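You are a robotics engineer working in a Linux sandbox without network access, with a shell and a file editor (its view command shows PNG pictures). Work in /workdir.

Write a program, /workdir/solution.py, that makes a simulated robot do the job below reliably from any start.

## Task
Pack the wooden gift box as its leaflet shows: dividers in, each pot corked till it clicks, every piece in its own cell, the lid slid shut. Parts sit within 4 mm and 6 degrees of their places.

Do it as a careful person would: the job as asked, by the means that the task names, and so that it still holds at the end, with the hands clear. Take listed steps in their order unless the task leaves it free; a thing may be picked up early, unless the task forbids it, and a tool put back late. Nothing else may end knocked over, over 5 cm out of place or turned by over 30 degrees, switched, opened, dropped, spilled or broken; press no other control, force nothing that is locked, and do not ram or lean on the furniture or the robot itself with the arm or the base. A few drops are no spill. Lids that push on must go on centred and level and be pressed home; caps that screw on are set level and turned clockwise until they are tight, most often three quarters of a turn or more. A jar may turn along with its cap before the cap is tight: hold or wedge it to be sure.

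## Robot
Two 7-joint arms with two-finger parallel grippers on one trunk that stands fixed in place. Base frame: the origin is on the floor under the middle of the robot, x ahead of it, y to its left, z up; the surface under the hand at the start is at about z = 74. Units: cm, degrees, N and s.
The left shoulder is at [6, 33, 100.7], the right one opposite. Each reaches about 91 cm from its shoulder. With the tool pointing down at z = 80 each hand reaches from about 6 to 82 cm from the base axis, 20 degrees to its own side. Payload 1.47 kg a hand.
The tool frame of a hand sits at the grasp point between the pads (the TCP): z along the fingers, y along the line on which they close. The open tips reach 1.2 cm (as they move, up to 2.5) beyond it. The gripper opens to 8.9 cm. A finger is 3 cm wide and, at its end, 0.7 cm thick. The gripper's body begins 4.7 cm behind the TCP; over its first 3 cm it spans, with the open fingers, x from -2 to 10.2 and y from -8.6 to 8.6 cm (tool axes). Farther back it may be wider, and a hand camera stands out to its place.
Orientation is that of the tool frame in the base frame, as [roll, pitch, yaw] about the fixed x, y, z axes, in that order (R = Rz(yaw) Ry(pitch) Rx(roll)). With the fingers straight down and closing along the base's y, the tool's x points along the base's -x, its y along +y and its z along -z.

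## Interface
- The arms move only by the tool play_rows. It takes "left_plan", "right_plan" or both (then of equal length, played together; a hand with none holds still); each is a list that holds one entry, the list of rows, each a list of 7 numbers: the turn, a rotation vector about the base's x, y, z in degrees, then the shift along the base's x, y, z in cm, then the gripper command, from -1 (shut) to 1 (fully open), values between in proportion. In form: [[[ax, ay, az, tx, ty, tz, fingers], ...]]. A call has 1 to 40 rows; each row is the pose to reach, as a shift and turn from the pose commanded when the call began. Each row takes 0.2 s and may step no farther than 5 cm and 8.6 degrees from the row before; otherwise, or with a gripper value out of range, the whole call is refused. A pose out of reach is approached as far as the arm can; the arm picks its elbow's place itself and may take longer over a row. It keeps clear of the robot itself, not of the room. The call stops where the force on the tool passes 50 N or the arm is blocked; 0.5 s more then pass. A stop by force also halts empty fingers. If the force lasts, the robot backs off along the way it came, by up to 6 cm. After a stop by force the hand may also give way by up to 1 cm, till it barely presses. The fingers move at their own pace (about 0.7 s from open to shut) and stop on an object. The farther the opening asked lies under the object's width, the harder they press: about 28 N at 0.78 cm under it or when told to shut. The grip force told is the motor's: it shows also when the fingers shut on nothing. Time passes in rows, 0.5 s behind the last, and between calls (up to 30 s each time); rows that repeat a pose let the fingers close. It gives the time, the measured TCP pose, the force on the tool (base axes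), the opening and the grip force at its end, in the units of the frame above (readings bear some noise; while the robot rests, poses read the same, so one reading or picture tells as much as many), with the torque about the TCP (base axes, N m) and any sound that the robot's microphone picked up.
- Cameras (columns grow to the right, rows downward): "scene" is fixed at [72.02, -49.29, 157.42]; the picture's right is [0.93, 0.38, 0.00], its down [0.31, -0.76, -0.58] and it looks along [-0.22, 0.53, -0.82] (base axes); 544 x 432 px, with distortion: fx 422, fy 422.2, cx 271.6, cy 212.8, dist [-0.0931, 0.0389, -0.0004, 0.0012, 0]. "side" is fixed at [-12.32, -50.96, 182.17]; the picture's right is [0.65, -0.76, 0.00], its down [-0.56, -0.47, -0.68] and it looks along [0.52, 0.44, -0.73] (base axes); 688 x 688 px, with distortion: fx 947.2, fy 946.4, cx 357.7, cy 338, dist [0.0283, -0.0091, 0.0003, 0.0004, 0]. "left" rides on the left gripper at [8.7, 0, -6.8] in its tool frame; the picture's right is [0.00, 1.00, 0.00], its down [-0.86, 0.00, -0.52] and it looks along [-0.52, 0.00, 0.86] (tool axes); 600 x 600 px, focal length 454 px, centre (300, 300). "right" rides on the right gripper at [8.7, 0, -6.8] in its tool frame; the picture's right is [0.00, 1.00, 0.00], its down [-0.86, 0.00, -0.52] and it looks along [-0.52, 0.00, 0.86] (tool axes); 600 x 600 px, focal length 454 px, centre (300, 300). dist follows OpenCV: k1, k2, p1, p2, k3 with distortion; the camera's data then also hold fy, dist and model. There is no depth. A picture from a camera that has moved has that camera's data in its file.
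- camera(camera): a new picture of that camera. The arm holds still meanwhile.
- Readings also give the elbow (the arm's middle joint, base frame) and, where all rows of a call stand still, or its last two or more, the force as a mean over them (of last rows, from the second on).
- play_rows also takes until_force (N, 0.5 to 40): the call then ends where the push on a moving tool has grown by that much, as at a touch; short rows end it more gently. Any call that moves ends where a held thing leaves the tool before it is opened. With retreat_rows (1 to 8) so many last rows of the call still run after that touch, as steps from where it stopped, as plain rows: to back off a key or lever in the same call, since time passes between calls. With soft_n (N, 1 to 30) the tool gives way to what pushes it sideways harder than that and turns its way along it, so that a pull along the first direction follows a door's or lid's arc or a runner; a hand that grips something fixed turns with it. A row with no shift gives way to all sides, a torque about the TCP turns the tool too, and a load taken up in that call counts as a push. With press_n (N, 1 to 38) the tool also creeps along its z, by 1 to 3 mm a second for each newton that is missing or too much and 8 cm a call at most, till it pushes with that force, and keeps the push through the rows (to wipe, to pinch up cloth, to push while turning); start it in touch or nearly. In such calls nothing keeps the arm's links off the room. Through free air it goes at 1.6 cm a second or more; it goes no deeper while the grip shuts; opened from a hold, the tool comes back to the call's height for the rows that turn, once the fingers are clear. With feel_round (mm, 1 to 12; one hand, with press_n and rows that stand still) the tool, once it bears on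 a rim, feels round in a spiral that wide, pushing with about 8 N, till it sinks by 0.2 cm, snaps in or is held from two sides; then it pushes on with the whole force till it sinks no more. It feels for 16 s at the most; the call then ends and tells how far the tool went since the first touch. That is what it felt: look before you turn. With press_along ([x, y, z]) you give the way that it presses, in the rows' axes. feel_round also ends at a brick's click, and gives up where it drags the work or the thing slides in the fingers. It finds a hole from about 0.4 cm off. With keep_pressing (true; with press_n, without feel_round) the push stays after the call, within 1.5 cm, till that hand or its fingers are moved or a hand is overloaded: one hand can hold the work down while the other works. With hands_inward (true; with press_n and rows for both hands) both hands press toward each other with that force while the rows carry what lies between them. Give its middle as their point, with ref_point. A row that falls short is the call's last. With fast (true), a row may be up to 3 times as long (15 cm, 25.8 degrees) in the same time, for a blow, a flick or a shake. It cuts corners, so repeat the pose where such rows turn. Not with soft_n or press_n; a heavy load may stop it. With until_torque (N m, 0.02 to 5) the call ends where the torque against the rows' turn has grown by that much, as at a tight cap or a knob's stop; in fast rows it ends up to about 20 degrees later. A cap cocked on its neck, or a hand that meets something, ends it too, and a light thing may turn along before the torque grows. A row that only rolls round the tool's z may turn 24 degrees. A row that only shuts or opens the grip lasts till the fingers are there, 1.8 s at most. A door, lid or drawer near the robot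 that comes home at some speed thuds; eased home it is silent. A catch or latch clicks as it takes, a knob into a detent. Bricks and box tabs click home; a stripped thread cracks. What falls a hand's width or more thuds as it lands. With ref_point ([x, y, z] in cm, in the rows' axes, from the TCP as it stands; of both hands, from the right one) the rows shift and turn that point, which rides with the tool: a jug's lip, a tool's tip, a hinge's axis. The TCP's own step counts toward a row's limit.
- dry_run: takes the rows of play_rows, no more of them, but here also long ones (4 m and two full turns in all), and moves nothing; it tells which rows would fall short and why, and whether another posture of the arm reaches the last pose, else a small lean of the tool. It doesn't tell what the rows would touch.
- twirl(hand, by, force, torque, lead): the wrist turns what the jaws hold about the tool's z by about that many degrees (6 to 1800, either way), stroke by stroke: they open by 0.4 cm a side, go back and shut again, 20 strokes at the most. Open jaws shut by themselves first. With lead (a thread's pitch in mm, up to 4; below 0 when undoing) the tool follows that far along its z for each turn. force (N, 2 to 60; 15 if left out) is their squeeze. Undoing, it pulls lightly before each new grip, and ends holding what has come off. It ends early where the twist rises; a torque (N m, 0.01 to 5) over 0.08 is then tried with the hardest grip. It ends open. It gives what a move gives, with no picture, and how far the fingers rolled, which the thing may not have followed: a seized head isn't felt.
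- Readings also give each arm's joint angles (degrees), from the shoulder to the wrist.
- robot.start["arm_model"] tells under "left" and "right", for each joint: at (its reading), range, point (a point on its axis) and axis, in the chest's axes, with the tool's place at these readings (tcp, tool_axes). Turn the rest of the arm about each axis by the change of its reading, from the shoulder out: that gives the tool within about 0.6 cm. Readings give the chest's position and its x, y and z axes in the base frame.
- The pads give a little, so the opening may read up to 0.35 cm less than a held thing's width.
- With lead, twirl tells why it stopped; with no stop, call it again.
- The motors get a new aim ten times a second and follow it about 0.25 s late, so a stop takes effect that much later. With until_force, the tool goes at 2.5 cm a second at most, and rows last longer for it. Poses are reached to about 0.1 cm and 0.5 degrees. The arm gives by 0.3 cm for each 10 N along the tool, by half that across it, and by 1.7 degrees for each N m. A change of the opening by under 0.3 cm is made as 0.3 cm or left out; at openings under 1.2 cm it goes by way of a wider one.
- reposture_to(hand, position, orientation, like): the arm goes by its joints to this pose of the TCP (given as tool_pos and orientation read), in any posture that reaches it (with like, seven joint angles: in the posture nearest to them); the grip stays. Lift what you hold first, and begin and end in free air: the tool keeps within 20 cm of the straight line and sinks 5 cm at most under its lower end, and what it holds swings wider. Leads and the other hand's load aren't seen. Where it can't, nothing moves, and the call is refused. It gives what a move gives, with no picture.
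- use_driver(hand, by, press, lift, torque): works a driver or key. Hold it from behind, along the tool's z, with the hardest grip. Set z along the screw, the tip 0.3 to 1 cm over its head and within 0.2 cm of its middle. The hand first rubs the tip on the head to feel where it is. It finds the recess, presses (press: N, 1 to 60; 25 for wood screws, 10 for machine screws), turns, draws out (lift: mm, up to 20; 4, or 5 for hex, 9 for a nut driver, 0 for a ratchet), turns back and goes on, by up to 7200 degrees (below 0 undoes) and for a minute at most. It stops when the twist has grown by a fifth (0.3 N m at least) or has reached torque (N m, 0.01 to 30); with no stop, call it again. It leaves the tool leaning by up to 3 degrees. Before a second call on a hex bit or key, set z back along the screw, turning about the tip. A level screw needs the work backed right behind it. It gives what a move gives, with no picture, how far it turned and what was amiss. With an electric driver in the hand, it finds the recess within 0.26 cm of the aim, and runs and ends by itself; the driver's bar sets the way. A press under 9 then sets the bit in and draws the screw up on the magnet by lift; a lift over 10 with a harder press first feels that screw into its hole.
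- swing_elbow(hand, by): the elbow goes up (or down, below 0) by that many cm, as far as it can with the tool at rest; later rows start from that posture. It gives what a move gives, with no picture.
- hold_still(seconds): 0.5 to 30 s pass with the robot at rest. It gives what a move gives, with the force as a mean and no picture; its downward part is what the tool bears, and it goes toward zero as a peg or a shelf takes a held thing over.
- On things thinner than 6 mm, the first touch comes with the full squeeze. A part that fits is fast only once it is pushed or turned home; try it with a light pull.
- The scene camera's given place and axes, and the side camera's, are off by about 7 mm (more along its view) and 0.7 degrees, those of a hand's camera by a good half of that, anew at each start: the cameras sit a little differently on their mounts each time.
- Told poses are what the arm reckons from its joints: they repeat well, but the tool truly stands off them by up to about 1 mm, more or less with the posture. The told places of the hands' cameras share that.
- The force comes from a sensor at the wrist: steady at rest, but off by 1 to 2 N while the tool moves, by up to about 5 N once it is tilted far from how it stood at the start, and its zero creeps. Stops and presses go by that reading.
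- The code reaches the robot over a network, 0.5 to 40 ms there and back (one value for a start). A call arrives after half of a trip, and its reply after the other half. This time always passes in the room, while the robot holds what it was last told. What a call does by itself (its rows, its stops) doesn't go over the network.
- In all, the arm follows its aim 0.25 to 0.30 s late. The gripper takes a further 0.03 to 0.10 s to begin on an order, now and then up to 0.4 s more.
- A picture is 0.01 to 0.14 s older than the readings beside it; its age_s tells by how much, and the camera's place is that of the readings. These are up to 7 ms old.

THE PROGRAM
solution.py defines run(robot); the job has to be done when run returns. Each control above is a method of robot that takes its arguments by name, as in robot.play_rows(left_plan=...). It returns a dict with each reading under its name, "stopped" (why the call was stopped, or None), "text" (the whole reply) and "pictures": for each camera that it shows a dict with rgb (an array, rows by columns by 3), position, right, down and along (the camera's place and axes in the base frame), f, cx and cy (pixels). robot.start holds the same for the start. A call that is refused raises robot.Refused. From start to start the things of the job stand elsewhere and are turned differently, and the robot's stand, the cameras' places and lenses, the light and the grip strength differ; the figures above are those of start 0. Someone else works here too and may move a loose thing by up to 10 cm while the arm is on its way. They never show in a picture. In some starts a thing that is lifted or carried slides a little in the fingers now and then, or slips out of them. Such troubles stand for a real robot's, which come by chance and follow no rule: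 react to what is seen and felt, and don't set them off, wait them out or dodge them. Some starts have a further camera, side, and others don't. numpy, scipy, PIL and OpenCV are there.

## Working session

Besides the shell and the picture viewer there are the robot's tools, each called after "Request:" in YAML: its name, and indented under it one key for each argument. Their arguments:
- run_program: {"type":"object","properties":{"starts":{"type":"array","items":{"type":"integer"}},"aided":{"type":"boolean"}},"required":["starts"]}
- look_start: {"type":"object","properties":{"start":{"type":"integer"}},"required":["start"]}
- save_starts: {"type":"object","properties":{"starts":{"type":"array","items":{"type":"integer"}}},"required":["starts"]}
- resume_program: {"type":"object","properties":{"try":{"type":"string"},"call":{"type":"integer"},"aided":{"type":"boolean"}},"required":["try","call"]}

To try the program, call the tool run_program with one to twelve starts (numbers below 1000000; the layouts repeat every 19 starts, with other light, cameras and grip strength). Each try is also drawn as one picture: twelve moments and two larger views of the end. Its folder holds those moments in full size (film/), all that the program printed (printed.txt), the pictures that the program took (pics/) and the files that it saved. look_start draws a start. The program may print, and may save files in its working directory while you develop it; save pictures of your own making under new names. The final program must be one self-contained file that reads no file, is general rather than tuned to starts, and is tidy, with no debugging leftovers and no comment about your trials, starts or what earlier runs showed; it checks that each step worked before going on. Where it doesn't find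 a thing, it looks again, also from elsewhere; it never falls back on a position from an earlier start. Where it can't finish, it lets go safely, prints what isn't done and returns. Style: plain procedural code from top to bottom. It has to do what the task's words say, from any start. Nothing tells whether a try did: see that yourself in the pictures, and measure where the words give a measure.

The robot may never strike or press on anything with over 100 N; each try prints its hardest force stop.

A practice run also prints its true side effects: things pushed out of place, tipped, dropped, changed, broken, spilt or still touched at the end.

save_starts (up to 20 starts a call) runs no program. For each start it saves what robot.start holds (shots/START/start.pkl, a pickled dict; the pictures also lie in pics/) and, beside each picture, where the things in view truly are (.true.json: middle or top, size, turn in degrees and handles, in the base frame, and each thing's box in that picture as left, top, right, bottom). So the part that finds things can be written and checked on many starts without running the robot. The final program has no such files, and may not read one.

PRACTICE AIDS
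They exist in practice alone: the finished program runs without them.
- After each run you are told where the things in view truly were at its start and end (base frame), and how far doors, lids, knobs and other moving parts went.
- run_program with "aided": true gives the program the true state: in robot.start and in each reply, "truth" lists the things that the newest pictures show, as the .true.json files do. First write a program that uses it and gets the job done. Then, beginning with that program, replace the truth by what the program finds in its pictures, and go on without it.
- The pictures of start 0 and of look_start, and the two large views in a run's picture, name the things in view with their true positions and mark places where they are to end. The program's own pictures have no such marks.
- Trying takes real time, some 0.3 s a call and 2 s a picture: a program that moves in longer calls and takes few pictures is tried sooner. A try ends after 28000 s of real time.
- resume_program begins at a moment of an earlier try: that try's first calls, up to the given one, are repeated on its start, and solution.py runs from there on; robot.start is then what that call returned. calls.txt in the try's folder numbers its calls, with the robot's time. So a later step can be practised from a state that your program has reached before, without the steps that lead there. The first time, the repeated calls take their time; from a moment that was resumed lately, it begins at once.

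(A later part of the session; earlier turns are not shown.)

```bash
cd /workdir && cat src/d_arm.py src/e_world.py
```

```text
# ---------------------------------------------------------------- the arms

STATE = {}
OPEN = 8.9
HIGH = TABLE + 17


class Trouble(Exception):
    """A step did not go as planned, and the table has to be looked at anew."""


def call(control, **arguments):
    """Use one of the robot's moving controls, and note its readings and any sound."""
    reply = getattr(STATE['robot'], control)(**arguments)
    STATE['reply'] = reply
    STATE['heard'] += str(reply.get('heard') or '')
    return reply


def tool_pose(hand):
    roll, pitch, yaw = STATE['reply'][hand + '_orientation']
    return frame(STATE['reply'][hand + '_tool_pos'], yaw, pitch, roll)


def width_of(hand):
    return STATE['reply'][hand + '_grip_width']


def other(hand):
    return 'right' if hand == 'left' else 'left'


def free_hands():
    return [hand for hand in SIDE if hand not in STATE['held']]


def pointing_down(position, yaw, lean=0.0):
    """A tool pose. At yaw 0 the camera is on the robot's side; a positive lean lowers the camera's side."""
    return frame(position, yaw, 180 - lean)


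def raised(pose, height):
    return shifted(pose, max(0.0, height - pose[2, 3]) * UP)


def from_shoulder(hand, point):
    return np.array([point[0] - 6, point[1] - 33 * SIDE[hand]])


def wrist_roll(hand, pose):
    """The tool's yaw against the line from the shoulder, 0 to 360. The last joint cannot pass through 0."""
    return (heading(pose[:3, 1]) - 90 - heading(from_shoulder(hand, pose[:3, 3]))) % 360


def slack(hand, pose):
    """How much farther the arm could stretch at this pose; below 0 it is out of reach."""
    wrist = pose[:3, 3] - 24.7 * pose[:3, 2] - (6, 33 * SIDE[hand], 100.7)
    along = wrist @ pose[:3, 2]
    stretch = np.hypot(np.sqrt(wrist @ wrist - along ** 2) - 7.6, along)
    return min(62.6 - stretch, stretch - 20, 162 - abs(wrist_roll(hand, pose) - 180))


def reaches(hand, pose, spare=0.0):
    return slack(hand, pose) >= spare and slack(hand, raised(pose, HIGH)) >= spare


def upright_posture(hand, pose):
    """Joint angles with the arm in a vertical plane and the elbow on top."""
    wrist = pose[:3, 3] - 24.7 * pose[:3, 2]
    out, rise = np.linalg.norm(from_shoulder(hand, wrist)) - 7.6, wrist[2] - 100.7
    upper, lower, span = 29.77, 35.12, min(np.hypot(out, rise), 64.0)
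    lift = np.degrees(np.arctan2(out, rise) - np.arccos((upper ** 2 + span ** 2 - lower ** 2) / (2 * upper * span)))
    bend = 180 - np.degrees(np.arccos((upper ** 2 + lower ** 2 - span ** 2) / (2 * upper * lower)))
    shoulder, elbow = lift - 10.2, bend + 22.9
    angles = (-SIDE[hand] * heading(from_shoulder(hand, wrist)), shoulder, 0, elbow, 0, 180 - shoulder - elbow,
              SIDE[hand] * (wrist_roll(hand, pose) - 180))
    return [float(angle) for angle in angles]


def line(hand, start, end, stride=4.0):
    """Poses along the straight way from start to end, turning the way round that the last joint allows."""
    swing = heading(end[:3, 1]) - heading(start[:3, 1])
    bearing = heading(from_shoulder(hand, end[:3, 3])) - heading(from_shoulder(hand, start[:3, 3]))
    swing += 360 * round((wrist_roll(hand, end) - wrist_roll(hand, start) + bearing - swing) / 360)
    swing = np.array([0, 0, swing, 0, 0, 0])
    rest = step_between(start, nudged(end, -swing))
    turn = abs(swing[2]) + np.linalg.norm(rest[:3])
    count = int(max(np.linalg.norm(rest[3:]) / stride, turn / min(7.0, 6 * stride))) + 1
    return [nudged(nudged(start, rest * k / count), swing * k / count) for k in range(1, count + 1)]


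def check_load(hand):
    load = STATE['held'].get(hand)
    if load and width_of(hand) < load['width'] - min(0.4, load['width'] / 2):
        del STATE['held'][hand]
        raise Trouble(f"the {load['name']} slipped out of the fingers")


def play(hand, poses, **options):
    """Move through the poses. Returns whether the move was stopped."""
    base, fingers = tool_pose(hand), 2 * STATE['opening'][hand] / OPEN - 1
    for first in range(0, len(poses), 24):
        batch = poses[first:first + 24]
        rows = [[*map(float, step_between(base, pose)), float(fingers)] for pose in batch]
        stopped = call('play_rows', **{hand + '_plan': [rows]}, **options)['stopped']
        check_load(hand)
        if stopped:
            return True
        base = batch[-1]
    return False


def is_at(hand, target, shift, turn):
    error = step_between(tool_pose(hand), target)
    return np.linalg.norm(error[3:]) < shift and np.linalg.norm(error[:3]) < turn


def go(hand, target, stride=0.5):
    """Move to a near target, ready to stop at a touch, and make up for what the move fell short."""
    for _ in range(3):
        if is_at(hand, target, 0.12, 0.6):
            return
        if play(hand, line(hand, tool_pose(hand), target, stride) + [target], until_force=12):
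            raise Trouble(f'the {hand} hand was stopped on its way')
    if not is_at(hand, target, 0.4, 2):
        raise Trouble(f'the {hand} hand fell short of its goal')


def feel(hand, target, force=6.0, stride=0.35):
    """Move towards the target until something is touched. Returns how much of the way is left."""
    start = tool_pose(hand)
    play(hand, line(hand, start, target, stride), until_force=force)
    return (target - tool_pose(hand))[:3, 3] @ (target - start)[:3, 3] / distance(start, target)


def set_fingers(hand, width):
    if width != STATE['opening'][hand]:
        STATE['opening'][hand] = width
        play(hand, [tool_pose(hand)])


def rise(hand, height=HIGH, stride=4.0):
    for _ in range(3):
        pose = tool_pose(hand)
        if pose[2, 3] > height - 0.3 or not play(hand, line(hand, pose, raised(pose, height), stride)):
            return


def swing_to(hand, target):
    """Take the hand to a pose high over the table."""
    rise(hand, HIGH + 6 * (hand in STATE['held']))
    orientation = Rotation.from_matrix(target[:3, :3]).as_euler('xyz', degrees=True)
    call('reposture_to', hand=hand, position=target[:3, 3].tolist(), orientation=orientation.tolist(),
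         like=upright_posture(hand, target))


def park(hand):
    rest = pointing_down((30, 50 * SIDE[hand], TABLE + 30), 75 * SIDE[hand])
    if distance(tool_pose(hand), rest) > 2:
        swing_to(hand, rest)


# ---------------------------------------------------------------- looking at the table

def snap(hand):
    return STATE['robot'].camera(camera=hand)['pictures'][hand], tool_pose(hand), width_of(hand)


def view_of(hand, shot, margin=4):
    """The view in a shot, with the fingers and what they hold blanked out."""
    view, load = make_view(*shot, STATE['lens'][hand]), STATE['held'].get(hand)
    blank_fingers(view, margin)
    if load and load['name'] == 'lid':
        pose = view['tool'] @ inverse(load['grip'])
        for xs, ys in (((-8.4, -7.5), (-5.5, 5.5)), ((5.9, 8.4), (-5.5, 5.5)),
                       ((-8.4, 8.4), (4.5, 5.5)), ((-8.4, 8.4), (-5.5, -4.5))):
            blank(view, apply(pose, block(xs, ys, (-0.6, 0.35))), 3)
        blank(view, apply(pose, SHAPES['lid']['parts'][1][0]))
    elif load:
        blank_shape(view, SHAPES[load['shape']], view['tool'] @ inverse(load['grip']), 10)
    return view


def look(hand):
    return view_of(hand, snap(hand))


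def tour(hand, poses):
    """A shot from each of these high poses."""
    park(other(hand))
    shots = []
    for pose in poses:
        swing_to(hand, pose)
        if hand in free_hands():
            STATE['opening'][hand] = OPEN
        play(hand, [tool_pose(hand)])
        shots.append(snap(hand))
    return shots


def overview_poses(hand, shift):
    """Poses at which the camera looks straight down on this hand's half of the table."""
    places = np.array([(41, 32), (61, 31), (61, 7), (41, 8)]) + shift
    return [pointing_down((x, y * SIDE[hand], TABLE + 33), 180, -31) for x, y in places]


def poses_round(hand, point, height=21):
    """Poses that show a point from four sides, as near to it as the arm reaches."""
    away = from_shoulder(hand, point)
    place = point[:2] - away / np.linalg.norm(away) * max(2, np.linalg.norm(away) - 63)
    return [pointing_down((*place, TABLE + height), heading(away) + roll) for roll in (30, 110, 190, 280)]


def views_from(hand, poses):
    return [view_of(hand, shot) for shot in tour(hand, poses)]


def overview(shift=(0, 0)):
    return [view for hand in SIDE for view in views_from(hand, overview_poses(hand, shift))]


def calibrate_cameras():
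    """Find the box, and from four sides of it the true mounts of both cameras. Returns all views taken."""
    for shift in ((0, 0), (3, -4), (-5, 5)):
        shots = {}
        for hand in SIDE:
            shots[hand] = tour(hand, overview_poses(hand, shift))
            STATE['lens'][hand] = {'mount': np.eye(4), 'table': table_colour([shot[0] for shot in shots[hand]])}
        found = find([view_of(hand, shot, 25) for hand in SIDE for shot in shots[hand]], 'box')
        shares = []
        for hand in ('right', 'left') if found else ():
            box = found[0][0]
            shots[hand] += tour(hand, poses_round(hand, box[:3, 3]))
            views = [view_of(hand, shot, 25) for shot in shots[hand]]
            views = best_views(views[:4], SHAPES['box'], box, 2) + views[4:]
            mount, box, met = max((calibrate(views, box @ frame(yaw=flip)) for flip in (0, 180)), key=lambda c: c[2])
            STATE['lens'][hand]['mount'] = mount
            shares.append(met)
        if shares and min(shares) > 0.5:
            STATE['calibrated'] = True
            return [view_of(hand, shot) for hand in SIDE for shot in shots[hand]]
    raise Trouble('the box was not seen well enough to set up the cameras')


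def put(name, shape, pose):
    STATE['things'][name] = {'shape': shape, 'pose': pose}


def pose_of(name):
    if name not in STATE['things']:
        raise Trouble(f'the {name} was not found')
    return STATE['things'][name]['pose']


def shape_of(name):
    return SHAPES[STATE['things'][name]['shape']]


def is_round(name):
    return STATE['things'][name]['shape'] in ROUND


def taken(pose):
    """Whether this place lies within a thing that is already known."""
    for thing in STATE['things'].values():
        low, high = bounds(SHAPES[thing['shape']])
        local = apply(inverse(thing['pose']), pose[:3, 3])
        if (low[:2] < local[:2]).all() and (local[:2] < high[:2]).all():
            return True
    return False


def note_best(views, name, shape, count=3):
    for pose, score in find(views, shape, count):
        if score > 0.45 and not taken(pose):
            return put(name, shape, pose)


def note_things(views):
    """Find what is still to be packed, and blank it out of the views. Returns the names of what is missing."""
    STATE['things'] = {name: thing for name, thing in STATE['things'].items() if name == 'stand'}
    held = [load['name'] for load in STATE['held'].values()]
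    corks = [f'cork {k + 1}' for k in range(len(POTS)) if f'cork {k + 1}' not in STATE['corked'].values()]
    wanted = [name for name in ('box', 'lid', *DIVIDERS, *CELLS, *corks) if name not in STATE['packed'] + held]
    note_best(views, 'box', 'box')
    for view in views if 'box' in STATE['things'] else ():
        blank_shape(view, SHAPES['box'], pose_of('box'), 3)
    if 'stand' not in STATE['things']:
        note_best(views, 'stand', 'rack', 8)
    if 'stand' in STATE['things']:
        put('stand', 'stand', pose_of('stand'))
        for name, y in zip(DIVIDERS, (3.6, 0, -3.6)):
            if name in wanted:
                put(name, name.split()[-2], pose_of('stand') @ frame((0, y, 0.4)))
    for name in ('lid', *CELLS):
        if name in wanted:
            note_best(views, name, name.replace(' pot', ' corked') if name in STATE['corked'] else name)
    corks = [name for name in corks if name in wanted]
    found = (pose for pose, score in find(views, 'cork', 12 * bool(corks)) if score > 0.5 and not taken(pose))
    for name, pose in zip(corks, found):
        put(name, 'cork', pose)
    for view, name in itertools.product(views, STATE['things']):
        blank_shape(view, shape_of(name), pose_of(name))
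    return [name for name in wanted if name not in STATE['things']]


def note_clutter(views):
    """A height map of all else: what is not bare table counts as 5 cm high, and what stands at its back slopes up."""
    bare, seen = from_above(views, 'table', 0)
    clutter = (bare <= 0.3 * seen) & ((seen > 0) | (cv2.dilate(footprints(STATE['things']), disc(9)) == 0))
    clutter = cv2.morphologyEx(clutter.astype(np.uint8), cv2.MORPH_OPEN, disc(1))
    behind = clutter[::-1].cumsum(axis=0)[::-1] / np.arange(len(clutter), 0, -1)[:, None]
    back = ((behind > 0.9) & (clutter > 0) & (seen > 0)).astype(np.uint8)
    back = cv2.morphologyEx(back, cv2.MORPH_OPEN, np.ones((3, 20), np.uint8))
    slope = cv2.dilate(np.minimum(1.4 * CELL * back.cumsum(axis=0), 27), np.ones((1, 5), np.uint8))
    STATE['clutter'] = np.maximum(5.0 * clutter, slope).astype(np.float32)


def survey():
    """Note where everything is; where something is missing, look from other places as well."""
    views = overview() if STATE['calibrated'] else calibrate_cameras()
    for shift in ((4, -8), (-7, 8), None):
        rest = [{**view, 'tint': view['tint'].copy()} for view in views]
        if not note_things(rest) or shift is None:
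            break
        views += overview(shift)
    note_clutter(rest)


# ---------------------------------------------------------------- free room

# Pairs of a margin to the sides, in cells of the grid, and one to the top.
MARGINS = ((0, 0.1), (1, 0.25), (2, 0.5), (3, 0.9), (5, 1.4))


def footprint(points):
    """The height of the convex body round these points, on the grid."""
    layer = np.zeros(GRID.shape[:2], np.float32)
    corners = ((points[:, :2] - GRID[0, 0])[:, ::-1] / CELL * 16).round().astype(np.int32)
    return cv2.fillConvexPoly(layer, cv2.convexHull(corners), float(points[:, 2].max() - TABLE), shift=4)


def footprints(names):
    """A height map of these things."""
    heights = np.zeros(GRID.shape[:2], np.float32)
    for name in names:
        for points, _ in shape_of(name)['parts']:
            heights = np.maximum(heights, footprint(apply(pose_of(name), points)))
    return heights


def obstacles(*without):
    """Height maps of all but the named things, grown sideways and upwards by each of the margins."""
    heights = np.maximum(STATE['clutter'], footprints(name for name in STATE['things'] if name not in without))
    grown = [cv2.dilate(heights, disc(cells)) for cells, _ in MARGINS]
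    return np.array([layer + over * (layer > 0) for layer, (_, over) in zip(grown, MARGINS)])


def overlap(maps, points):
    """For each margin, how far each point lies under the map."""
    i, j = np.clip(((points[:, :2] - GRID[0, 0]) / CELL).round().astype(int), 0, np.array(GRID.shape[:2]) - 1).T
    return maps[:, i, j] - (points[:, 2] - TABLE)


def room(maps, points):
    """How clear the points are: above 0 they touch nothing, and each further 1 is a wider margin kept."""
    hit = (overlap(maps, points) > 0).mean(axis=1)
    return (hit == 0).sum() - hit.mean()


def hand_points(opening):
    """Points on the lower and outer sides of the gripper and its camera, in the tool's axes."""
    rungs = ((0, 0), (0.7, 0), (1.4, 0.75), (1.9, 3.2), (3.0, 4.6), (4.2, 6.0))
    fingers = [(x, side * (opening / 2 + out), tip(opening) - back)
               for x in (-1.5, 0, 1.5) for side in (1, -1) for out, back in rungs]
    return np.vstack([fingers, lattice(np.linspace(-2, 10.2, 10), np.linspace(-5, 5, 9), [-4.7]),
                      lattice(np.linspace(-4, 11.5, 7), np.linspace(-5.5, 5.5, 5), [-7.7, -14])])


def body_points(shape):
    low, high = bounds(shape)
    return lattice(*(np.linspace(low[k], high[k], int((high[k] - low[k]) / 1.2) + 2) for k in (0, 1)),
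                   (low[2], high[2]))


def free_places(shape, pose, blocked, margin):
    """Poses on the table at which the shape is clear of the blocked cells by the margin, nearest to the pose first."""
    corners, turn, places = body_points(SHAPES[shape]), heading(pose[:3, 0]), []
    size = int((np.hypot(corners[:, 0], corners[:, 1]).max() + margin) / CELL) + 2
    for yaw in [turn] if shape in ROUND else range(0, 360, 15):
        shadow = np.zeros((2 * size + 1, 2 * size + 1), np.uint8)
        outline = (apply(frame(yaw=yaw), corners)[:, 1::-1] / CELL + size).round().astype(np.int32)
        cv2.fillConvexPoly(shadow, cv2.convexHull(outline), 1)
        shadow = cv2.dilate(shadow, disc(round(margin / CELL))).astype(np.float32)
        for x, y in GRID[::4, ::4][cv2.filter2D(blocked.astype(np.float32), -1, shadow)[::4, ::4] < 0.5]:
            places.append((np.hypot(x - pose[0, 3], y - pose[1, 3]) + abs(wrap(yaw - turn)) / 12, x, y, yaw))
    return (frame((x, y, TABLE), yaw) for _, x, y, yaw in sorted(places))
```

```bash
cd /workdir && cat src/f_hand.py src/g_box.py
```

```text
# ---------------------------------------------------------------- taking, carrying and setting down

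# Room that is left under a load, as it may have slid down in the fingers.
SLIDE = 2.2


def kind_of(name):
    return STATE['things'][name]['shape'].split()[-1]


def grips(name, leans=(0,)):
    """The ways to hold a thing: tool poses in its own axes, each with the width between the fingers."""
    kind = name if name == 'lid' else kind_of(name)
    tips, width = GRIPS[kind]
    places = {'long': [(0, 0)], 'short': [(2.1, 0), (-2.1, 0)], 'lid': [(HANDLE, 0)], 'box': [(0, 5.6), (0, -5.6)]}
    yaws = (90, 270) if kind == 'lid' else (0, 180) if kind in places else range(0, 360, 10)
    ways = [(place, yaw, width) for place in places.get(kind, [(0, 0)]) for yaw in yaws]
    if kind == 'lid' and len(leans) > 1:
        ways += [((HANDLE, 0), yaw, 5.0) for yaw in (0, 180)]
    found = []
    for (place, yaw, width), lean in itertools.product(ways, leans):
        lowest = tips if not lean else max(0.3, tips - 0.7) + 1.45 * np.sin(np.radians(abs(lean)))
        found.append((pointing_down((*place, lowest), yaw, lean) @ frame((0, 0, -tip(width))), width))
    return found


def opening_for(width):
    return min(OPEN, width + (1.3 if width < 1 else 2.0))


def rank(hand, tool, width, maps):
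    """How good it is to bring the opened hand to this pose; below 0 it is out of reach or touches something."""
    if not reaches(hand, tool):
        return -np.inf
    lean = np.degrees(np.arccos(min(1.0, -tool[2, 2])))
    ease = min(abs(wrap(wrist_roll(hand, tool))), 100) / 300 + min(slack(hand, tool), 8) / 24
    clear = room(maps, apply(tool, hand_points(opening_for(width))))
    return clear * (1 - lean / 50) + 0.1 * ease if clear > 0 else clear


def best_grip(hand, name, ways=None):
    """The best of the ways to hold the thing where it is, as (rank, tool pose in its axes, width)."""
    maps = obstacles(name)
    ranked = [(rank(hand, pose_of(name) @ grip, width, maps), grip, width)
              for grip, width in (grips(name) if ways is None else ways)]
    return max(ranked, key=lambda entry: entry[0], default=(-np.inf, None, None))


def travel(hand, target):
    """Up as far as the way needs, across, and down to the target."""
    start, load = tool_pose(hand), STATE['held'].get(hand)
    if not load and (distance(start, target) > 12 or len(line(hand, start, target)) > 8):
        swing_to(hand, raised(target, HIGH))
        return go(hand, target)
    points = hand_points(width_of(hand))
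    if load:
        points = np.vstack([points, apply(inverse(load['grip']), body_points(SHAPES[load['shape']])) + (0, 0, 1.2)])
    maps, plans = obstacles()[3:4], []
    middle = (start[:3, 3] + target[:3, 3]) / 2
    for pull in (0, 8, 16):
        inward = from_shoulder(hand, middle) * pull / np.linalg.norm(from_shoulder(hand, middle))
        turns = [shifted(pose, (*(middle[:2] - inward - pose[:2, 3]), 0)) for pose in (start, target) if pull]
        stops = [start, *turns, target]
        way = [pose for a, b in zip(stops, stops[1:]) for pose in line(hand, a, b, 1.0)]
        height = max(pose[2, 3] + max(0, overlap(maps, apply(pose, points)).max()) for pose in [start] + way)
        if all(slack(hand, raised(pose, height)) > -1.2 for pose in way):
            plans.append((height + pull / 4, height, stops))
    if not plans:
        raise Trouble(f'there is no free way for the {hand} hand')
    _, height, stops = min(plans, key=lambda plan: plan[0])
    stops = [start] + [raised(pose, height) for pose in stops]
    way = [pose for a, b in zip(stops, stops[1:]) for pose in line(hand, a, b, 2.0 if load else 4.0)]
    if play(hand, way + way[-1:]):
        raise Trouble(f'the {hand} hand was stopped on its way')
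    go(hand, target)


def check_place(views, name, span=1.2, least=0.42):
    """Note the pose that a thing has in these views. Returns by how much that has changed."""
    old = pose_of(name)
    pose, score = fit(views, shape_of(name), old, on_table(span, 0 if is_round(name) else 3 * span))
    if score < least:
        raise Trouble(f'the {name} is not where it was')
    STATE['things'][name]['pose'] = pose
    step = step_between(old, pose)
    return np.linalg.norm(step[3:]) + abs(step[2]) / 8


def hover_over(hand, name, pose_for, least=0.42):
    """Go to the pose that belongs to the thing's pose, and follow the thing until it is seen to stay put."""
    for _ in range(5):
        travel(hand, pose_for(pose_of(name)))
        if check_place([look(hand)], name, least=least) < 0.35:
            return go(hand, pose_for(pose_of(name)))
    raise Trouble(f'the {name} does not stay put')


def look_aslant(hand, name, hover):
    """A divider is edge-on to the camera of the hand that takes it, so it is measured with the hand turned."""
    views = []
    for pose in (pose_of(name) @ hover @ frame((0, 0, -3), turn) for turn in (45, -45)):
        if reaches(hand, pose):
            travel(hand, raised(pose, TABLE + 13))
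            views.append(look(hand))
    check_place(views, name, 0.6, 0.3)
    travel(hand, pose_of(name) @ hover)


def reach_for(hand, name, grip, width):
    """Look at the thing and bring the open fingers round it."""
    top = bounds(shape_of(name))[1][2]
    hover = grip @ frame((0, 0, grip[2, 3] - tip(width) - top - (3.0 if name in ('lid', 'box') else 2.2)))
    rise(hand, pose_of(name)[2, 3] + top + 4)
    set_fingers(hand, opening_for(width))
    if name in DIVIDERS:
        look_aslant(hand, name, hover)
    else:
        hover_over(hand, name, lambda pose: pose @ hover)
    if feel(hand, pose_of(name) @ grip, stride=0.5) > 0.4:
        raise Trouble(f'the fingers met something on the way down to the {name}')
    if is_round(name) and check_place([look(hand)], name, 0.8, 0.3) > 0.5:
        raise Trouble(f'the {name} is not between the fingers')


def take(hand, name, grip, width):
    """Grip the thing in the given way, and note how it sits in the hand."""
    park(other(hand))
    reach_for(hand, name, grip, width)
    set_fingers(hand, 0)
    if abs(width_of(hand) - width) > min(0.35, width / 2):
        raise Trouble(f'the fingers did not close on the {name}')
    seat, planned = inverse(tool_pose(hand)) @ pose_of(name), inverse(grip)
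    seat[1, 3] = planned[1, 3]
    if not is_round(name):
        seat[:3, :3] = planned[:3, :3]
    STATE['held'][hand] = {'name': name, 'shape': STATE['things'].pop(name)['shape'], 'grip': inverse(seat),
                           'width': width_of(hand)}


def holding_at(hand, pose):
    """The tool pose that puts the held thing at this pose."""
    return pose @ STATE['held'][hand]['grip']


def load_pose(hand):
    return tool_pose(hand) @ inverse(STATE['held'][hand]['grip'])


def reseat(hand, rest):
    """Touch the held thing down on a level rest. If it has slid in the fingers, grip it anew as it stands there."""
    load, target = STATE['held'][hand], holding_at(hand, rest)
    for _ in range(4):
        early = feel(hand, shifted(target, -0.5 * UP), 10, 0.2) - 0.5
        if not -0.3 < early < SLIDE:
            break
        if early < 0.17:
            return rise(hand, target[2, 3] + 1.2, 0.6)
        set_fingers(hand, max(1.3, load['width'] + 0.8))
        go(hand, target, 0.4)
        set_fingers(hand, 0)
        rise(hand, target[2, 3] + SLIDE, 0.6)
    raise Trouble(f"the {load['name']} does not sit right in the fingers")


def let_go(hand, by=1.6):
    """Open the fingers by so much and draw them straight back."""
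    pose, place, load = tool_pose(hand), load_pose(hand), STATE['held'].pop(hand)
    put(load['name'], load['shape'], place)
    set_fingers(hand, min(OPEN, load['width'] + by))
    play(hand, line(hand, pose, pose @ frame((0, 0, -5.5)), 1.5))


def set_down(hand, pose):
    """Carry the held thing to this pose on the table and leave it there."""
    name = STATE['held'][hand]['name']
    travel(hand, holding_at(hand, shifted(pose, SLIDE * UP)))
    if feel(hand, holding_at(hand, shifted(pose, -0.3 * UP)), 5, 0.2) > SLIDE:
        raise Trouble(f'the {name} met something before it reached the table')
    let_go(hand)
    STATE['things'][name]['pose'] = pose


def set_aside(hand):
    """Put what the hand holds on the nearest free place."""
    load, maps = STATE['held'][hand], obstacles()
    near = load_pose(hand)
    near[:2, 3] = 50, 12 * SIDE[hand]
    park(other(hand))
    for pose in free_places(load['shape'], near, maps[0] > 0, 2.0):
        if reaches(hand, holding_at(hand, pose), 3) and rank(hand, holding_at(hand, pose), load['width'], maps) > 3:
            return set_down(hand, pose)
    raise Trouble(f"there is no free place for the {load['name']}")


def shift_thing(name, suits, reserved=False):
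    """Move a thing, with whichever hand reaches it, to the nearest free place that suits."""
    maps, source = obstacles(name), pose_of(name)
    ways = [(rank(hand, source @ grip, width, maps), hand, grip, width)
            for hand in free_hands() for grip, width in grips(name, (0, -18, -32))]
    ways = sorted((way for way in ways if way[0] > -np.inf), key=lambda way: -way[0])
    ways = [way for way in ways if way[0] > min(ways[0][0] - 1, 1)]
    for pose in free_places(STATE['things'][name]['shape'], source, (maps[0] > 0) | reserved, 2.0) if ways else ():
        if suits(pose, maps):
            for _, hand, grip, width in ways:
                if rank(hand, pose @ grip, width, maps) > 1:
                    take(hand, name, grip, width)
                    return set_down(hand, pose)
    raise Trouble(f'there is no way to move the {name} to a better place')


def within_grasp(hands, ways):
    """A test for places at which one of the hands can take a thing easily in one of the ways."""
    return lambda pose, maps: any(reaches(hand, pose @ grip, 3) and rank(hand, pose @ grip, width, maps) > 2
                                  for hand in hands for grip, width in ways[::1 + len(ways) // 10])


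def bring_near(name, hand, ways=None):
    """See to it that this hand can take the thing in one of the ways. Returns the best way."""
    ways = grips(name) if ways is None else ways
    if best_grip(hand, name, ways)[0] == -np.inf:
        shift_thing(name, within_grasp([hand], ways))
    return best_grip(hand, name, ways)[1:]


# ---------------------------------------------------------------- where the box has to stand

SLANT = 22


def fixed_obstacles():
    return obstacles(*(name for name in STATE['things'] if name != 'stand'))


def divider_rests(name):
    """Poses in the box's axes at which a divider stands along a rim."""
    rims = [(-0.5, 5.6, 0), (-0.5, -5.6, 0)] + [(-8.45, 0, 90)] * ('short' in name)
    return [frame((x, y, BOX_TOP), yaw + flip) for x, y, yaw in rims for flip in (0, 180)]


def divider_ways(name, maps, spare=0.0):
    """The ways to bring a divider into the box: its merit, the hand, its grip, its rest on a rim and its seat."""
    box, (x, yaw), ways = pose_of('box'), DIVIDERS[name], []
    holds = [(0, hand, load['grip']) for hand, load in STATE['held'].items() if load['name'] == name]
    if not holds:
        around = obstacles(*list(DIVIDERS)[:list(DIVIDERS).index(name) + 1])
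        holds = [(rank(hand, pose_of(name) @ grip, width, around), hand, grip)
                 for hand in SIDE for grip, width in grips(name)]
    for (merit, hand, grip), flip in itertools.product([hold for hold in holds if hold[0] >= 0], (0, 180)):
        seat = frame((x, 0, BOX_FLOOR), yaw + flip)
        if all(reaches(hand, box @ seat @ frame(yaw=turn) @ grip, spare) for turn in (0, SLANT)):
            for rest in divider_rests(name):
                poses = [box @ place @ grip for place in (rest, seat)]
                clear = min(rank(hand, pose, 0.3, maps) for pose in poses)
                if clear > 1 and reaches(hand, poses[0], spare):
                    ease = min(6, *(slack(hand, pose) for pose in poses)) / 6 - len(line(hand, *poses)) / 25
                    ways.append((min(merit, clear) + ease, hand, grip, rest, seat))
    return ways


def cell_poses(hand, name, maps, spare=0.0):
    """Tool poses over a cell that this hand reaches, closing along the box; their height is still to be set."""
    poses = [pose_of('box') @ pointing_down((*CELLS[name], 6.5), yaw) for yaw in (90, 270)]
    return [pose for pose in poses if reaches(hand, pose, spare) and rank(hand, pose, 1.5, maps) > 1]


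def brace_poses(hand, maps, spare=0.0):
    """Tool poses at which this hand bears on the closed end of the box, with its arm on its own side."""
    box = pose_of('box')
    poses = [box @ pointing_down((-8.45, 0, BOX_TOP + tip(0)), yaw) for yaw in (0, 25, -25, 50, -50)]
    return [pose for pose in poses if box[1, 0] * SIDE[hand] < 0.1 and reaches(hand, pose, spare)
            and rank(hand, pose, 0, maps) > 2]


def lid_ways(hand, maps, spare=0.0):
    """The ways to hold the lid with which this hand can slide it in, while the other holds the box down."""
    places = [pose_of('box') @ frame((x, 0, BOX_SILL)) for x in (LID_OUT + 1, LID_OUT / 2, LID_REST)]
    points = body_points(SHAPES['lid'])
    return [(grip, width) for grip, width in grips('lid')
            if all(reaches(hand, place @ grip, spare) for place in places)
            and all(room(maps, apply(place, np.vstack([points, apply(grip, hand_points(width))]))) > 3
                    for place in places) and brace_poses(other(hand), maps, spare)]


def box_suits(maps, spare):
    """Whether the box stands so that it can be filled or, once it is full, shut."""
    todo = [name for name in (*CELLS, *DIVIDERS) if name not in STATE['packed']]
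    if not todo:
        return any(lid_ways(hand, maps, spare) for hand in SIDE)
    return all(any(cell_poses(hand, name, maps, spare) for hand in SIDE) if name in CELLS
               else divider_ways(name, maps, spare) for name in todo)


def drag_ways(source, target, maps):
    """The ways to drag the box past all that is fixed: the hand, its grip, the cells swept, the loose things there."""
    corners = SHAPES['box']['parts'][0][0]
    loose = {name: footprints([name]) > 0 for name in STATE['things'] if name not in ('box', 'stand', *DIVIDERS)}
    fixed = obstacles('box', *loose)[0] > 0
    for hand, (grip, width) in itertools.product(free_hands(), grips('box')):
        way = [source @ grip] + line(hand, source @ grip, target @ grip, 1.5)
        if all(rank(hand, pose, width, maps) > 1 for pose in [way[0], way[-1], *way[2:-1:2]]):
            cells = [footprint(apply(pose @ inverse(grip), corners)) > 0 for pose in way]
            swept = cv2.dilate(np.any(cells, axis=0).astype(np.uint8), disc(2)) > 0
            goal = cv2.dilate(cells[-1].astype(np.uint8), disc(4)) > 0
            swept = swept & (cv2.dilate(cells[0].astype(np.uint8), disc(2)) == 0) | np.any(cells[1:], axis=0) | goal
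            if not (swept & fixed).any():
                yield hand, grip, swept, [name for name in loose if (swept & loose[name]).any()]


def plan_drag(maps):
    """The cheapest drag to a place where the box suits, counting its length, its turn and the things in its way."""
    source, best, least = pose_of('box'), None, np.inf
    places = lattice(np.arange(40, 73, 2), np.arange(-30, 31, 2), np.arange(-180, 180, 12))
    lengths = np.linalg.norm(places[:, :2] - source[:2, 3], axis=1) + abs(places[:, 2]) / 8
    outline = lattice(np.linspace(-9.7, 9.7, 9), np.linspace(-7, 7, 7), [0.5])
    for length, (x, y, turn) in sorted(zip(lengths, places.tolist())):
        if length > least:
            break
        target = frame((x, y, TABLE), heading(source[:3, 0]) + turn)
        put('box', 'box', target)
        suits = overlap(maps[:1], apply(target, outline)).max() < 0 and box_suits(maps, 1.5)
        put('box', 'box', source)
        for hand, grip, swept, names in drag_ways(source, target, maps) if suits else ():
            if length + 8 * len(names) < least:
                best, least = (target, hand, grip, swept, names), length + 8 * len(names)
    if not best:
        raise Trouble('there is no way to bring the box to a better place')
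    return best


def check_box(hand):
    """Measure the box from above. Returns the views."""
    views = views_from(hand, poses_round(hand, pose_of('box')[:3, 3])[1:3])
    check_place(views, 'box', 1.5, 0.5)
    return views


def settle_box():
    """Drag the box by its wall, but only if its cells are out of reach or the lid has no room to slide in."""
    maps = fixed_obstacles()
    if box_suits(maps, 0.0):
        return
    target, hand, grip, swept, names = plan_drag(maps)
    for name in names:
        shift_thing(name, within_grasp(SIDE, grips(name)), swept)
    take(hand, 'box', grip, GRIPS['box'][1])
    stopped = play(hand, line(hand, tool_pose(hand), shifted(holding_at(hand, target), 0.1 * UP), 0.6), until_force=15)
    place = load_pose(hand)
    let_go(hand, 1.2)
    put('box', 'box', frame((*place[:2, 3], TABLE), heading(place[:3, 0])))
    if stopped:
        raise Trouble('the box met something as it was dragged')
    check_box(hand)
```

```bash
cd /workdir && cat src/h_job.py src/x_dev.py; cat dev.py; cat lg.sh; cat ed.py
```

```text
# ---------------------------------------------------------------- the job

def pack(name):
    STATE['packed'].append(name)
    del STATE['things'][name]


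def fit_divider(name):
    """Lower a divider into the box at a slant, square it up over the ribs, and push it to the floor."""
    ways = divider_ways(name, fixed_obstacles())
    if not ways:
        raise Trouble(f'no hand can bring the {name} to the box')
    _, hand, grip, rest, seat = max(ways, key=lambda way: way[0])
    if hand in free_hands():
        take(hand, name, grip, GRIPS[kind_of(name)][1])
        rise(hand, tool_pose(hand)[2, 3] + 2.5, 0.8)
    park(other(hand))

    def at(height, slant):
        return holding_at(hand, pose_of('box') @ seat @ frame((0, 0, height - BOX_FLOOR), slant))
    hover_over(hand, 'box', lambda box: holding_at(hand, box @ rest @ frame((0, 0, SLIDE))), 0.45)
    reseat(hand, pose_of('box') @ rest)
    hover_over(hand, 'box', lambda box: at(BOX_TOP + SLIDE, SLANT), 0.45)
    over_ribs = 4.1 if 'long' in name else 4.8
    if feel(hand, at(over_ribs, SLANT), 4) > 0.3:
        raise Trouble(f'the {name} met the rim of the box')
    go(hand, at(over_ribs, 0), 0.5)
    if feel(hand, at(BOX_FLOOR - 0.35, 0), 10, 0.25) > 0.8:
        raise Trouble(f'the {name} did not slide into its slots')
    let_go(hand, 1.2)
    pack(name)


def mouth_ways():
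    """The ways to hold a cork in the mouth of a pot."""
    return [(pointing_down((0, 0, 6.7), yaw), GRIPS['cork'][1]) for yaw in range(0, 360, 10)]


def hands_for_mouth(name):
    """The hands that reach the mouth of the pot, which is brought nearer if there is none."""
    if all(best_grip(hand, name, mouth_ways())[0] < 0 for hand in SIDE):
        shift_thing(name, within_grasp(SIDE, mouth_ways()))
    return [hand for hand in SIDE if best_grip(hand, name, mouth_ways())[0] >= 0]


def cork(name):
    """Set a cork into the pot where it stands."""
    corks, maps = [which for which in STATE['things'] if which.startswith('cork')], fixed_obstacles()
    if not corks:
        raise Trouble('no cork was found')

    def merit(choice):
        hand, which = choice
        return (np.clip(best_grip(hand, which)[0], -6, 3) + bool(cell_poses(hand, name, maps)) / 2
                - distance(pose_of(which), pose_of(name)) / 15)
    hand, which = max(itertools.product(hands_for_mouth(name), corks), key=merit)
    take(hand, which, *bring_near(which, hand))
    over = best_grip(hand, name, mouth_ways())[1]
    spin = frame(yaw=heading(over[:3, 1]) - heading(STATE['held'][hand]['grip'][:3, 1]))

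    def at(pot, height):
        return holding_at(hand, pot @ frame((0, 0, height)) @ spin)
    hover_over(hand, name, lambda pot: at(pot, 7.0), 0.35)
    STATE['heard'] = ''
    if not 0.15 < feel(hand, at(pose_of(name), 3.3), 7, 0.2) < 2.0:
        raise Trouble(f'the cork did not enter the {name}')
    let_go(hand)
    del STATE['things'][which]
    put(name, name.replace(' pot', ' corked'), pose_of(name))
    STATE['corked'][name] = which
    if 'snap' in STATE['heard']:
        STATE['clicked'].append(name)


def press_cork(name):
    """Press on the cork's top with shut fingers until it clicks."""
    hand = min(hands_for_mouth(name), key=lambda hand: distance(tool_pose(hand), pose_of(name)))
    over = best_grip(hand, name, mouth_ways())[1]
    on_top = shifted(over, (CORKED_HEIGHT + tip(0) - over[2, 3]) * UP)
    park(other(hand))
    set_fingers(hand, 0)
    hover_over(hand, name, lambda pot: shifted(pot @ on_top, 4.2 * UP), 0.3)
    STATE['heard'] = ''
    if not 0.1 < feel(hand, shifted(pose_of(name) @ on_top, -0.4 * UP), 5, 0.25) < 1.4:
        raise Trouble(f'the cork does not sit in the {name}')
    for force in (20, 30, 38):
        if 'snap' not in STATE['heard']:
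            play(hand, [tool_pose(hand)] * 8, press_n=force)
    if 'snap' not in STATE['heard']:
        feel(hand, shifted(pose_of(name) @ on_top, -1.6 * UP), 40, 0.1)
    rise(hand, pose_of(name)[2, 3] + on_top[2, 3] + 2.5, 1.0)
    if 'snap' not in STATE['heard']:
        raise Trouble(f'the cork of the {name} did not click')
    STATE['clicked'].append(name)


def fit_piece(name):
    """Cork it if it is a pot, and stand it in its cell."""
    pose_of(name)
    if name.endswith('pot') and name not in STATE['corked']:
        cork(name)
    if name.endswith('pot') and name not in STATE['clicked']:
        press_cork(name)
    maps = fixed_obstacles()
    hand = max((hand for hand in SIDE if cell_poses(hand, name, maps)),
               key=lambda hand: min(best_grip(hand, name)[0], 3) - distance(tool_pose(hand), pose_of(name)) / 50)
    take(hand, name, *bring_near(name, hand))
    over = max(cell_poses(hand, name, maps),
               key=lambda pose: min(rank(hand, pose, 2.7, maps), 4) - len(line(hand, tool_pose(hand), pose)) / 50)
    spin = frame(yaw=heading((inverse(pose_of('box')) @ over)[:3, 1]) - heading(STATE['held'][hand]['grip'][:3, 1]))

    def at(box, height):
        return holding_at(hand, box @ frame((*CELLS[name], height)) @ spin)
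    hover_over(hand, 'box', lambda box: at(box, BOX_TOP + SLIDE), 0.45)
    if feel(hand, at(pose_of('box'), BOX_FLOOR - 0.15), 5, 0.3) > SLIDE + 0.2:
        raise Trouble(f'the {name} did not go down into its cell')
    let_go(hand, 0.5)
    look(hand)
    pack(name)


def hold_box_down(hand):
    """Bear on the closed end of the box with shut fingers, and keep pressing."""
    maps = fixed_obstacles()
    pose = max(brace_poses(hand, maps), key=lambda pose: min(slack(hand, pose), 8) + pose[:3, 0] @ -pose_of('box')[:3, 0])
    set_fingers(hand, 0)
    swing_to(hand, raised(pose, HIGH))
    go(hand, shifted(pose, 1.5 * UP))
    if not 0.2 < feel(hand, shifted(pose, -0.6 * UP), 5, 0.25) < 1.0:
        raise Trouble(f'the {hand} hand did not find the rim of the box')
    play(hand, [tool_pose(hand)] * 6, press_n=18, keep_pressing=True)


def fit_lid():
    """Lay the lid's far edge on the sill, start it in the grooves, and push it home with a loose grip."""
    maps = fixed_obstacles()
    hand = max(SIDE, key=lambda hand: (bool(lid_ways(hand, maps)), best_grip(hand, 'lid', lid_ways(hand, maps))[0]))
    take(hand, 'lid', *bring_near('lid', hand, lid_ways(hand, maps)))
    grip = STATE['held'][hand]['grip']

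    def at(x, height, dip=0.0, y=0.0):
        return pose_of('box') @ frame((x + HANDLE, y, height), pitch=-dip) @ frame((-HANDLE, 0, 0)) @ grip
    hover_over(hand, 'box', lambda box: at(LID_REST, BOX_TOP + SLIDE), 0.4)
    reseat(hand, pose_of('box') @ frame((LID_REST, 0, BOX_TOP)))
    hover_over(hand, 'box', lambda box: at(2, BOX_TOP + SLIDE), 0.4)
    go(hand, at(LID_OUT, BOX_TOP + 1.2, 1))
    hold_box_down(other(hand))
    for y, lift in ((0, 0), (0.15, 0), (-0.15, 0), (0, 0.15), (0, -0.15)):
        go(hand, at(LID_OUT, BOX_SILL + 0.18 + lift, 1, y), 0.3)
        if feel(hand, at(LID_OUT - 4, BOX_SILL + 0.08 + lift, 0.3, y), 9, 0.2) < 1.2:
            break
        go(hand, at(LID_OUT, BOX_SILL + 0.18 + lift, 1, y), 0.3)
    else:
        raise Trouble('the lid did not enter its grooves')
    del STATE['held'][hand]
    set_fingers(hand, GRIPS['lid'][1] + 1.0)
    feel(hand, at(LID_SHUT - 1.0, BOX_SILL + 0.08), 12, 0.3)
    clear_hands()
    views = check_box(hand)
    pose, score = fit(views, SHAPES['lid'], pose_of('box') @ frame((LID_SHUT, 0, BOX_SILL)), on_table(0.8))
    if score < 0.35 or apply(inverse(pose_of('box')), pose[:3, 3])[0] > LID_SHUT + 0.2:
        raise Trouble('the lid is not shut')
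    STATE['packed'].append('lid')


def clear_hands():
    """Take both hands straight up; empty ones first let go of whatever they touch."""
    for hand in SIDE:
        if tool_pose(hand)[2, 3] < HIGH - 0.5:
            if hand in free_hands():
                set_fingers(hand, min(OPEN, max(STATE['opening'][hand], width_of(hand) + 0.5)))
            rise(hand, HIGH, 1.5)


def look_anew():
    """Look the table over, and put down what a hand holds. Only a divider is kept, as it cannot stand alone."""
    clear_hands()
    survey()
    for hand, load in list(STATE['held'].items()):
        if load['name'] not in DIVIDERS:
            set_aside(hand)


def run(robot):
    STATE.update(robot=robot, reply=robot.start, heard='', opening={'left': OPEN, 'right': OPEN}, lens={},
                 calibrated=False, things={}, held={}, corked={}, clicked=[], packed=[])
    steps, troubles, lost = [*DIVIDERS, *CELLS, 'lid'], [], True
    while len(STATE['packed']) < len(steps) and len(troubles) < 14 and not any(troubles.count(t) > 3 for t in troubles):
        name = steps[len(STATE['packed'])]
        try:
            if lost:
                look_anew()
            lost = False
            settle_box()
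            if name in DIVIDERS:
                fit_divider(name)
            elif name in CELLS:
                fit_piece(name)
            else:
                fit_lid()
        except (Trouble, robot.Refused) as trouble:
            print(f'Looking again: {trouble}.')
            troubles.append(str(trouble))
            lost = True
    for hand in SIDE:
        try:
            clear_hands()
            if hand in STATE['held']:
                set_aside(hand)
            park(hand)
        except (Trouble, robot.Refused) as trouble:
            print(f'While letting go: {trouble}.')
    left = steps[len(STATE['packed']):]
    print('Not done: ' + ', '.join(left) + '.' if left else 'The box is packed and shut.')


# ======== development logging (not part of the final program)
import pickle, time, traceback, copy, builtins
np.set_printoptions(precision=2, suppress=True, linewidth=250)
_LOG = open('log.txt', 'w'); _N = {'pic': 0, 'depth': 0, 'truth': []}
def _log(*a):
    _LOG.write(f"{STATE['reply']['time']:6.1f} " + '  ' * _N['depth'] + ' '.join(map(str, a)) + '\n'); _LOG.flush()
def _s(x):
    if isinstance(x, np.ndarray) and x.shape == (4, 4): return f"[{x[0,3]:.2f} {x[1,3]:.2f} {x[2,3]:.2f} y{heading(x[:3,1])-90:.1f} t{np.degrees(np.arccos(min(1,abs(x[2,2])))):.1f}]"
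    if isinstance(x, (float, np.floating)): return f'{x:.2f}'
    if isinstance(x, tuple): return '(' + ' '.join(_s(k) for k in x) + ')'
    if isinstance(x, (str, int, bool)) or x is None: return str(x)
    if isinstance(x, list) and all(isinstance(k, str) for k in x): return str(x)
    return '.'
def _wrap(name, enter=True):
    f = globals()[name]
    def g(*a, **k):
        if enter: _log(name, *[_s(x) for x in a]); _N['depth'] += 1
        try: r = f(*a, **k)
        except Trouble as e:
            if not hasattr(e, 'logged'): _log('TROUBLE', e); e.logged = 1
            raise
        finally: _N['depth'] -= enter
        if not enter: _log(name, *[_s(x) for x in a], '->', _s(r))
        return r
    globals()[name] = g
for _n in DEV_ENTER: _wrap(_n)
for _n in DEV_LEAVE: _wrap(_n, False)
_call = call
def call(control, **k):
    r = _call(control, **k); _N['calls'] = _N.get('calls', 0) + 1
    h = k.get('hand') or ('left' if 'left_plan' in k else 'right'); opt = {a: b for a, b in k.items() if a in ('until_force', 'press_n', 'soft_n')}
    _log('.', _N['calls'], control[:4], h[0], len(k[h + '_plan'][0]) if h + '_plan' in k else '', opt or '', _s(tool_pose(h)), 'w', width_of(h), 'F', r[h + '_wrist_force'], 'M', r[h + '_moment'], 'j', [round(r[h + '_joint angles'][i]) for i in (2, 4, 6)], (r['stopped'] or '')[:60], 'HEARD ' + str(r['heard']) if r.get('heard') else '')
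    return r
def snap(hand):
    r = STATE['robot'].camera(camera=hand); _N['calls'] = _N.get('calls', 0) + 1
    shot = r['pictures'][hand], tool_pose(hand), width_of(hand); _N['pic'] += 1; _N['truth'] = r.get('truth') or []
    pickle.dump({'hand': hand, 'shot': ({**shot[0], 'rgb': cv2.imencode('.png', shot[0]['rgb'])[1]}, *shot[1:]), 'truth': _N['truth'], 'state': {k: v for k, v in STATE.items() if k not in ('robot', 'reply', 'clutter')}}, open(f"v{_N['pic']:03d}.pkl", 'wb'))
    _log('pic', _N['pic'], hand)
    if hand in STATE['held'] and _N['truth']:
        p = load_pose(hand); c = apply(p, np.mean(bounds(SHAPES[STATE['held'][hand]['shape']]), axis=0))
        t = min(_N['truth'], key=lambda t: np.linalg.norm(t['centre'] - c))
        _log('HELD', t['name'], (t['centre'] - c) @ tool_pose(hand)[:3, :3], 'tilt', t.get('tilt'), 'yaw', round(wrap(t.get('yaw', 0) - heading(p[:3, 0])), 1))
    return shot
_fit = fit
def fit(views, shape, pose, freedom):
    r = _fit(views, shape, pose, freedom)
    if not _N.get('quiet'):
        name = [k for k in SHAPES if SHAPES[k] is shape]; c = apply(r[0], np.mean(bounds(shape), axis=0))
        t = min(_N['truth'], key=lambda t: np.linalg.norm(t['centre'] - c), default=None)
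        _log('fit', name, _s(r), 'moved', step_between(pose, r[0])[2:], *(('err', c - t['centre'], round(wrap(heading(r[0][:3, 0]) - t.get('yaw', 0)), 1)) if t else ()))
    return r
_find = find
def find(views, name, *a):
    _N['quiet'] = 1; r = _find(views, name, *a); _N['quiet'] = 0
    r and _log('find', name, *[f'({p[0,3]:.1f} {p[1,3]:.1f} {heading(p[:3,0]):.0f}) {s:.2f}' for p, s in r[:6 if name == 'cork' else 2]])
    return r
_note_clutter = note_clutter
def note_clutter(views):
    _note_clutter(views); pickle.dump({k: v for k, v in STATE.items() if k != 'robot'}, open(f"s{_N['pic']:03d}.pkl", 'wb'))
_run = run
def run(robot):
    t = time.process_time()
    try: _run(robot)
    except Exception: _log(traceback.format_exc()); print(traceback.format_exc()[-600:])
    _log('END cpu', time.process_time() - t)
    if robot.start.get('truth'): _verdict(robot)
def _verdict(robot):
    T = {}
    for cam in ('scene', 'side', 'left', 'right'):
        try: r = robot.camera(camera=cam)
        except Exception: continue
        for t in r.get('truth') or []: T[t['name'], tuple(t['centre'])] = t
    T = list(T.values()); pickle.dump(T, open('end.pkl', 'wb')); bad = []; worst = 0
    b = [t for t in T if t['name'] == 'gift box']
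    if not b: return print('VERDICT box unseen')
    B = frame((*b[0]['centre'][:2], TABLE), b[0]['yaw'])
    want = [('long divider', 0, 0, 2.3, 0), ('short divider', 2.65, 0, 2.3, 90), ('short divider', -2.65, 0, 2.3, 90), ('sliding lid', 0.2, 0, 7.65, 0), ('brass burner', 0, -2.65, 3.4, None), ('match holder', 0, 2.65, 3.4, None)]
    for n, (x, y) in CELLS.items():
        if 'pot' in n: want += [(n, 5.3 * np.sign(x), y, 2.8, None), ('cork', 5.3 * np.sign(x), y, 5.4, None)]
    for n, x, y, z, yaw in want:
        c = [(apply(inverse(B), t['centre']) - (x, y, z), t) for t in T if t['name'] == n]
        if not c: bad.append(n + ' unseen'); continue
        e, t = min(c, key=lambda c: np.linalg.norm(c[0])); worst = max(worst, np.linalg.norm(e))
        _log('end', n, e, t['tilt'])
        if np.linalg.norm(e) > 0.4 or abs(e[2]) > 0.16 or t['tilt'] > 3 or (yaw is not None and abs(wrap(2 * (t['yaw'] - b[0]['yaw'] - yaw))) > 8): bad.append(f"{n} {e} tilt {t['tilt']}")
    msg = f"VERDICT {'BAD ' + '; '.join(bad[:3]) + f' ({len(bad)})' if bad else 'ok'} worst {worst:.2f}"; _log(msg); print(msg)
import glob, pickle, sys, time
from PIL import Image
for _f in sorted(glob.glob('/workdir/src/[a-w]_*.py')): exec(compile(open(_f).read(), _f, 'exec'))
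np.set_printoptions(precision=2, suppress=True, linewidth=170)
RUNS = sorted(glob.glob('/workdir/runs/007*') + glob.glob('/workdir/runs/008*'))
def raw(run, h, n):
    d = pickle.load(open(f'{run}/{h[0].upper()}{n}.pkl', 'rb')); r = d['read']; o = r[h + '_orientation']
    return d['pic'], frame(r[h + '_tool_pos'], o[2], o[1], o[0]), r[h + '_grip_width'], d['truth']
def tpose(t): return frame((*t['centre'][:2], t['foot_top_z'][0]), t.get('yaw', 0))
def overlay(view, items, scale=1, crop=None):
    im = (255 * (view['rgb'] / 220).clip(0, 1) ** .7).astype(np.uint8); im[view['tint'][..., 3] < .5] //= 2
    im = cv2.resize(im, None, fx=scale, fy=scale, interpolation=cv2.INTER_CUBIC)
    for shape, pose, *c in items:
        s, n = edge_points(view, shape, pose)
        for p in (project(view, apply(pose, s)) + .5) * scale - .5:
            if abs(p).max() < 5000: cv2.circle(im, (int(p[0] * 16), int(p[1] * 16)), 16, c[0] if c else (0, 255, 255), -1, cv2.LINE_AA, 4)
    return im
def tile(ims, out, cols=3):
    h = max(i.shape[0] for i in ims); w = max(i.shape[1] for i in ims)
    W = np.zeros(((len(ims) + cols - 1) // cols * h, cols * w, 3), np.uint8)
    for k, i in enumerate(ims): W[k // cols * h:k // cols * h + i.shape[0], k % cols * w:k % cols * w + i.shape[1]] = i
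    Image.fromarray(W).save(out)
def vload(run, n):
    d = pickle.load(open(f'/workdir/runs/{run}/v{n:03d}.pkl', 'rb')); p, tool, w = d['shot']
    d['shot'] = ({**p, 'rgb': cv2.imdecode(p['rgb'], 1)}, tool, w); STATE.update({'held': {}, **d['state']}); return d
def vview(run, n, load=True):
    d = vload(run, n); v = view_of(d['hand'], d['shot'])
    return v
#!/bin/bash
# lg.sh RUN FROMREGEX NLINES [all]
f=/workdir/runs/$1/log.txt
if [ "$4" = all ]; then sed -n "/$2/,\$p" $f | head -$3 | sed -e 's/  */ /g' -e 's/ j \[[^]]*\]//' -e "s/{'until_force': \([0-9]*\)}/uf\1/" -e 's/, / /g' | cut -c1-200
else sed -n "/$2/,\$p" $f | grep -v -e ' \. [0-9]' -e travel -e hover_over -e check_place -e let_go | head -$3 | sed -e 's/  */ /g' | cut -c1-180; fi
def sub(f,a,b,n=1):
    f='/workdir/src/'+f if '/' not in f else f
    s=open(f).read(); assert s.count(a)==n,(f,a,s.count(a)); open(f,'w').write(s.replace(a,b))
```

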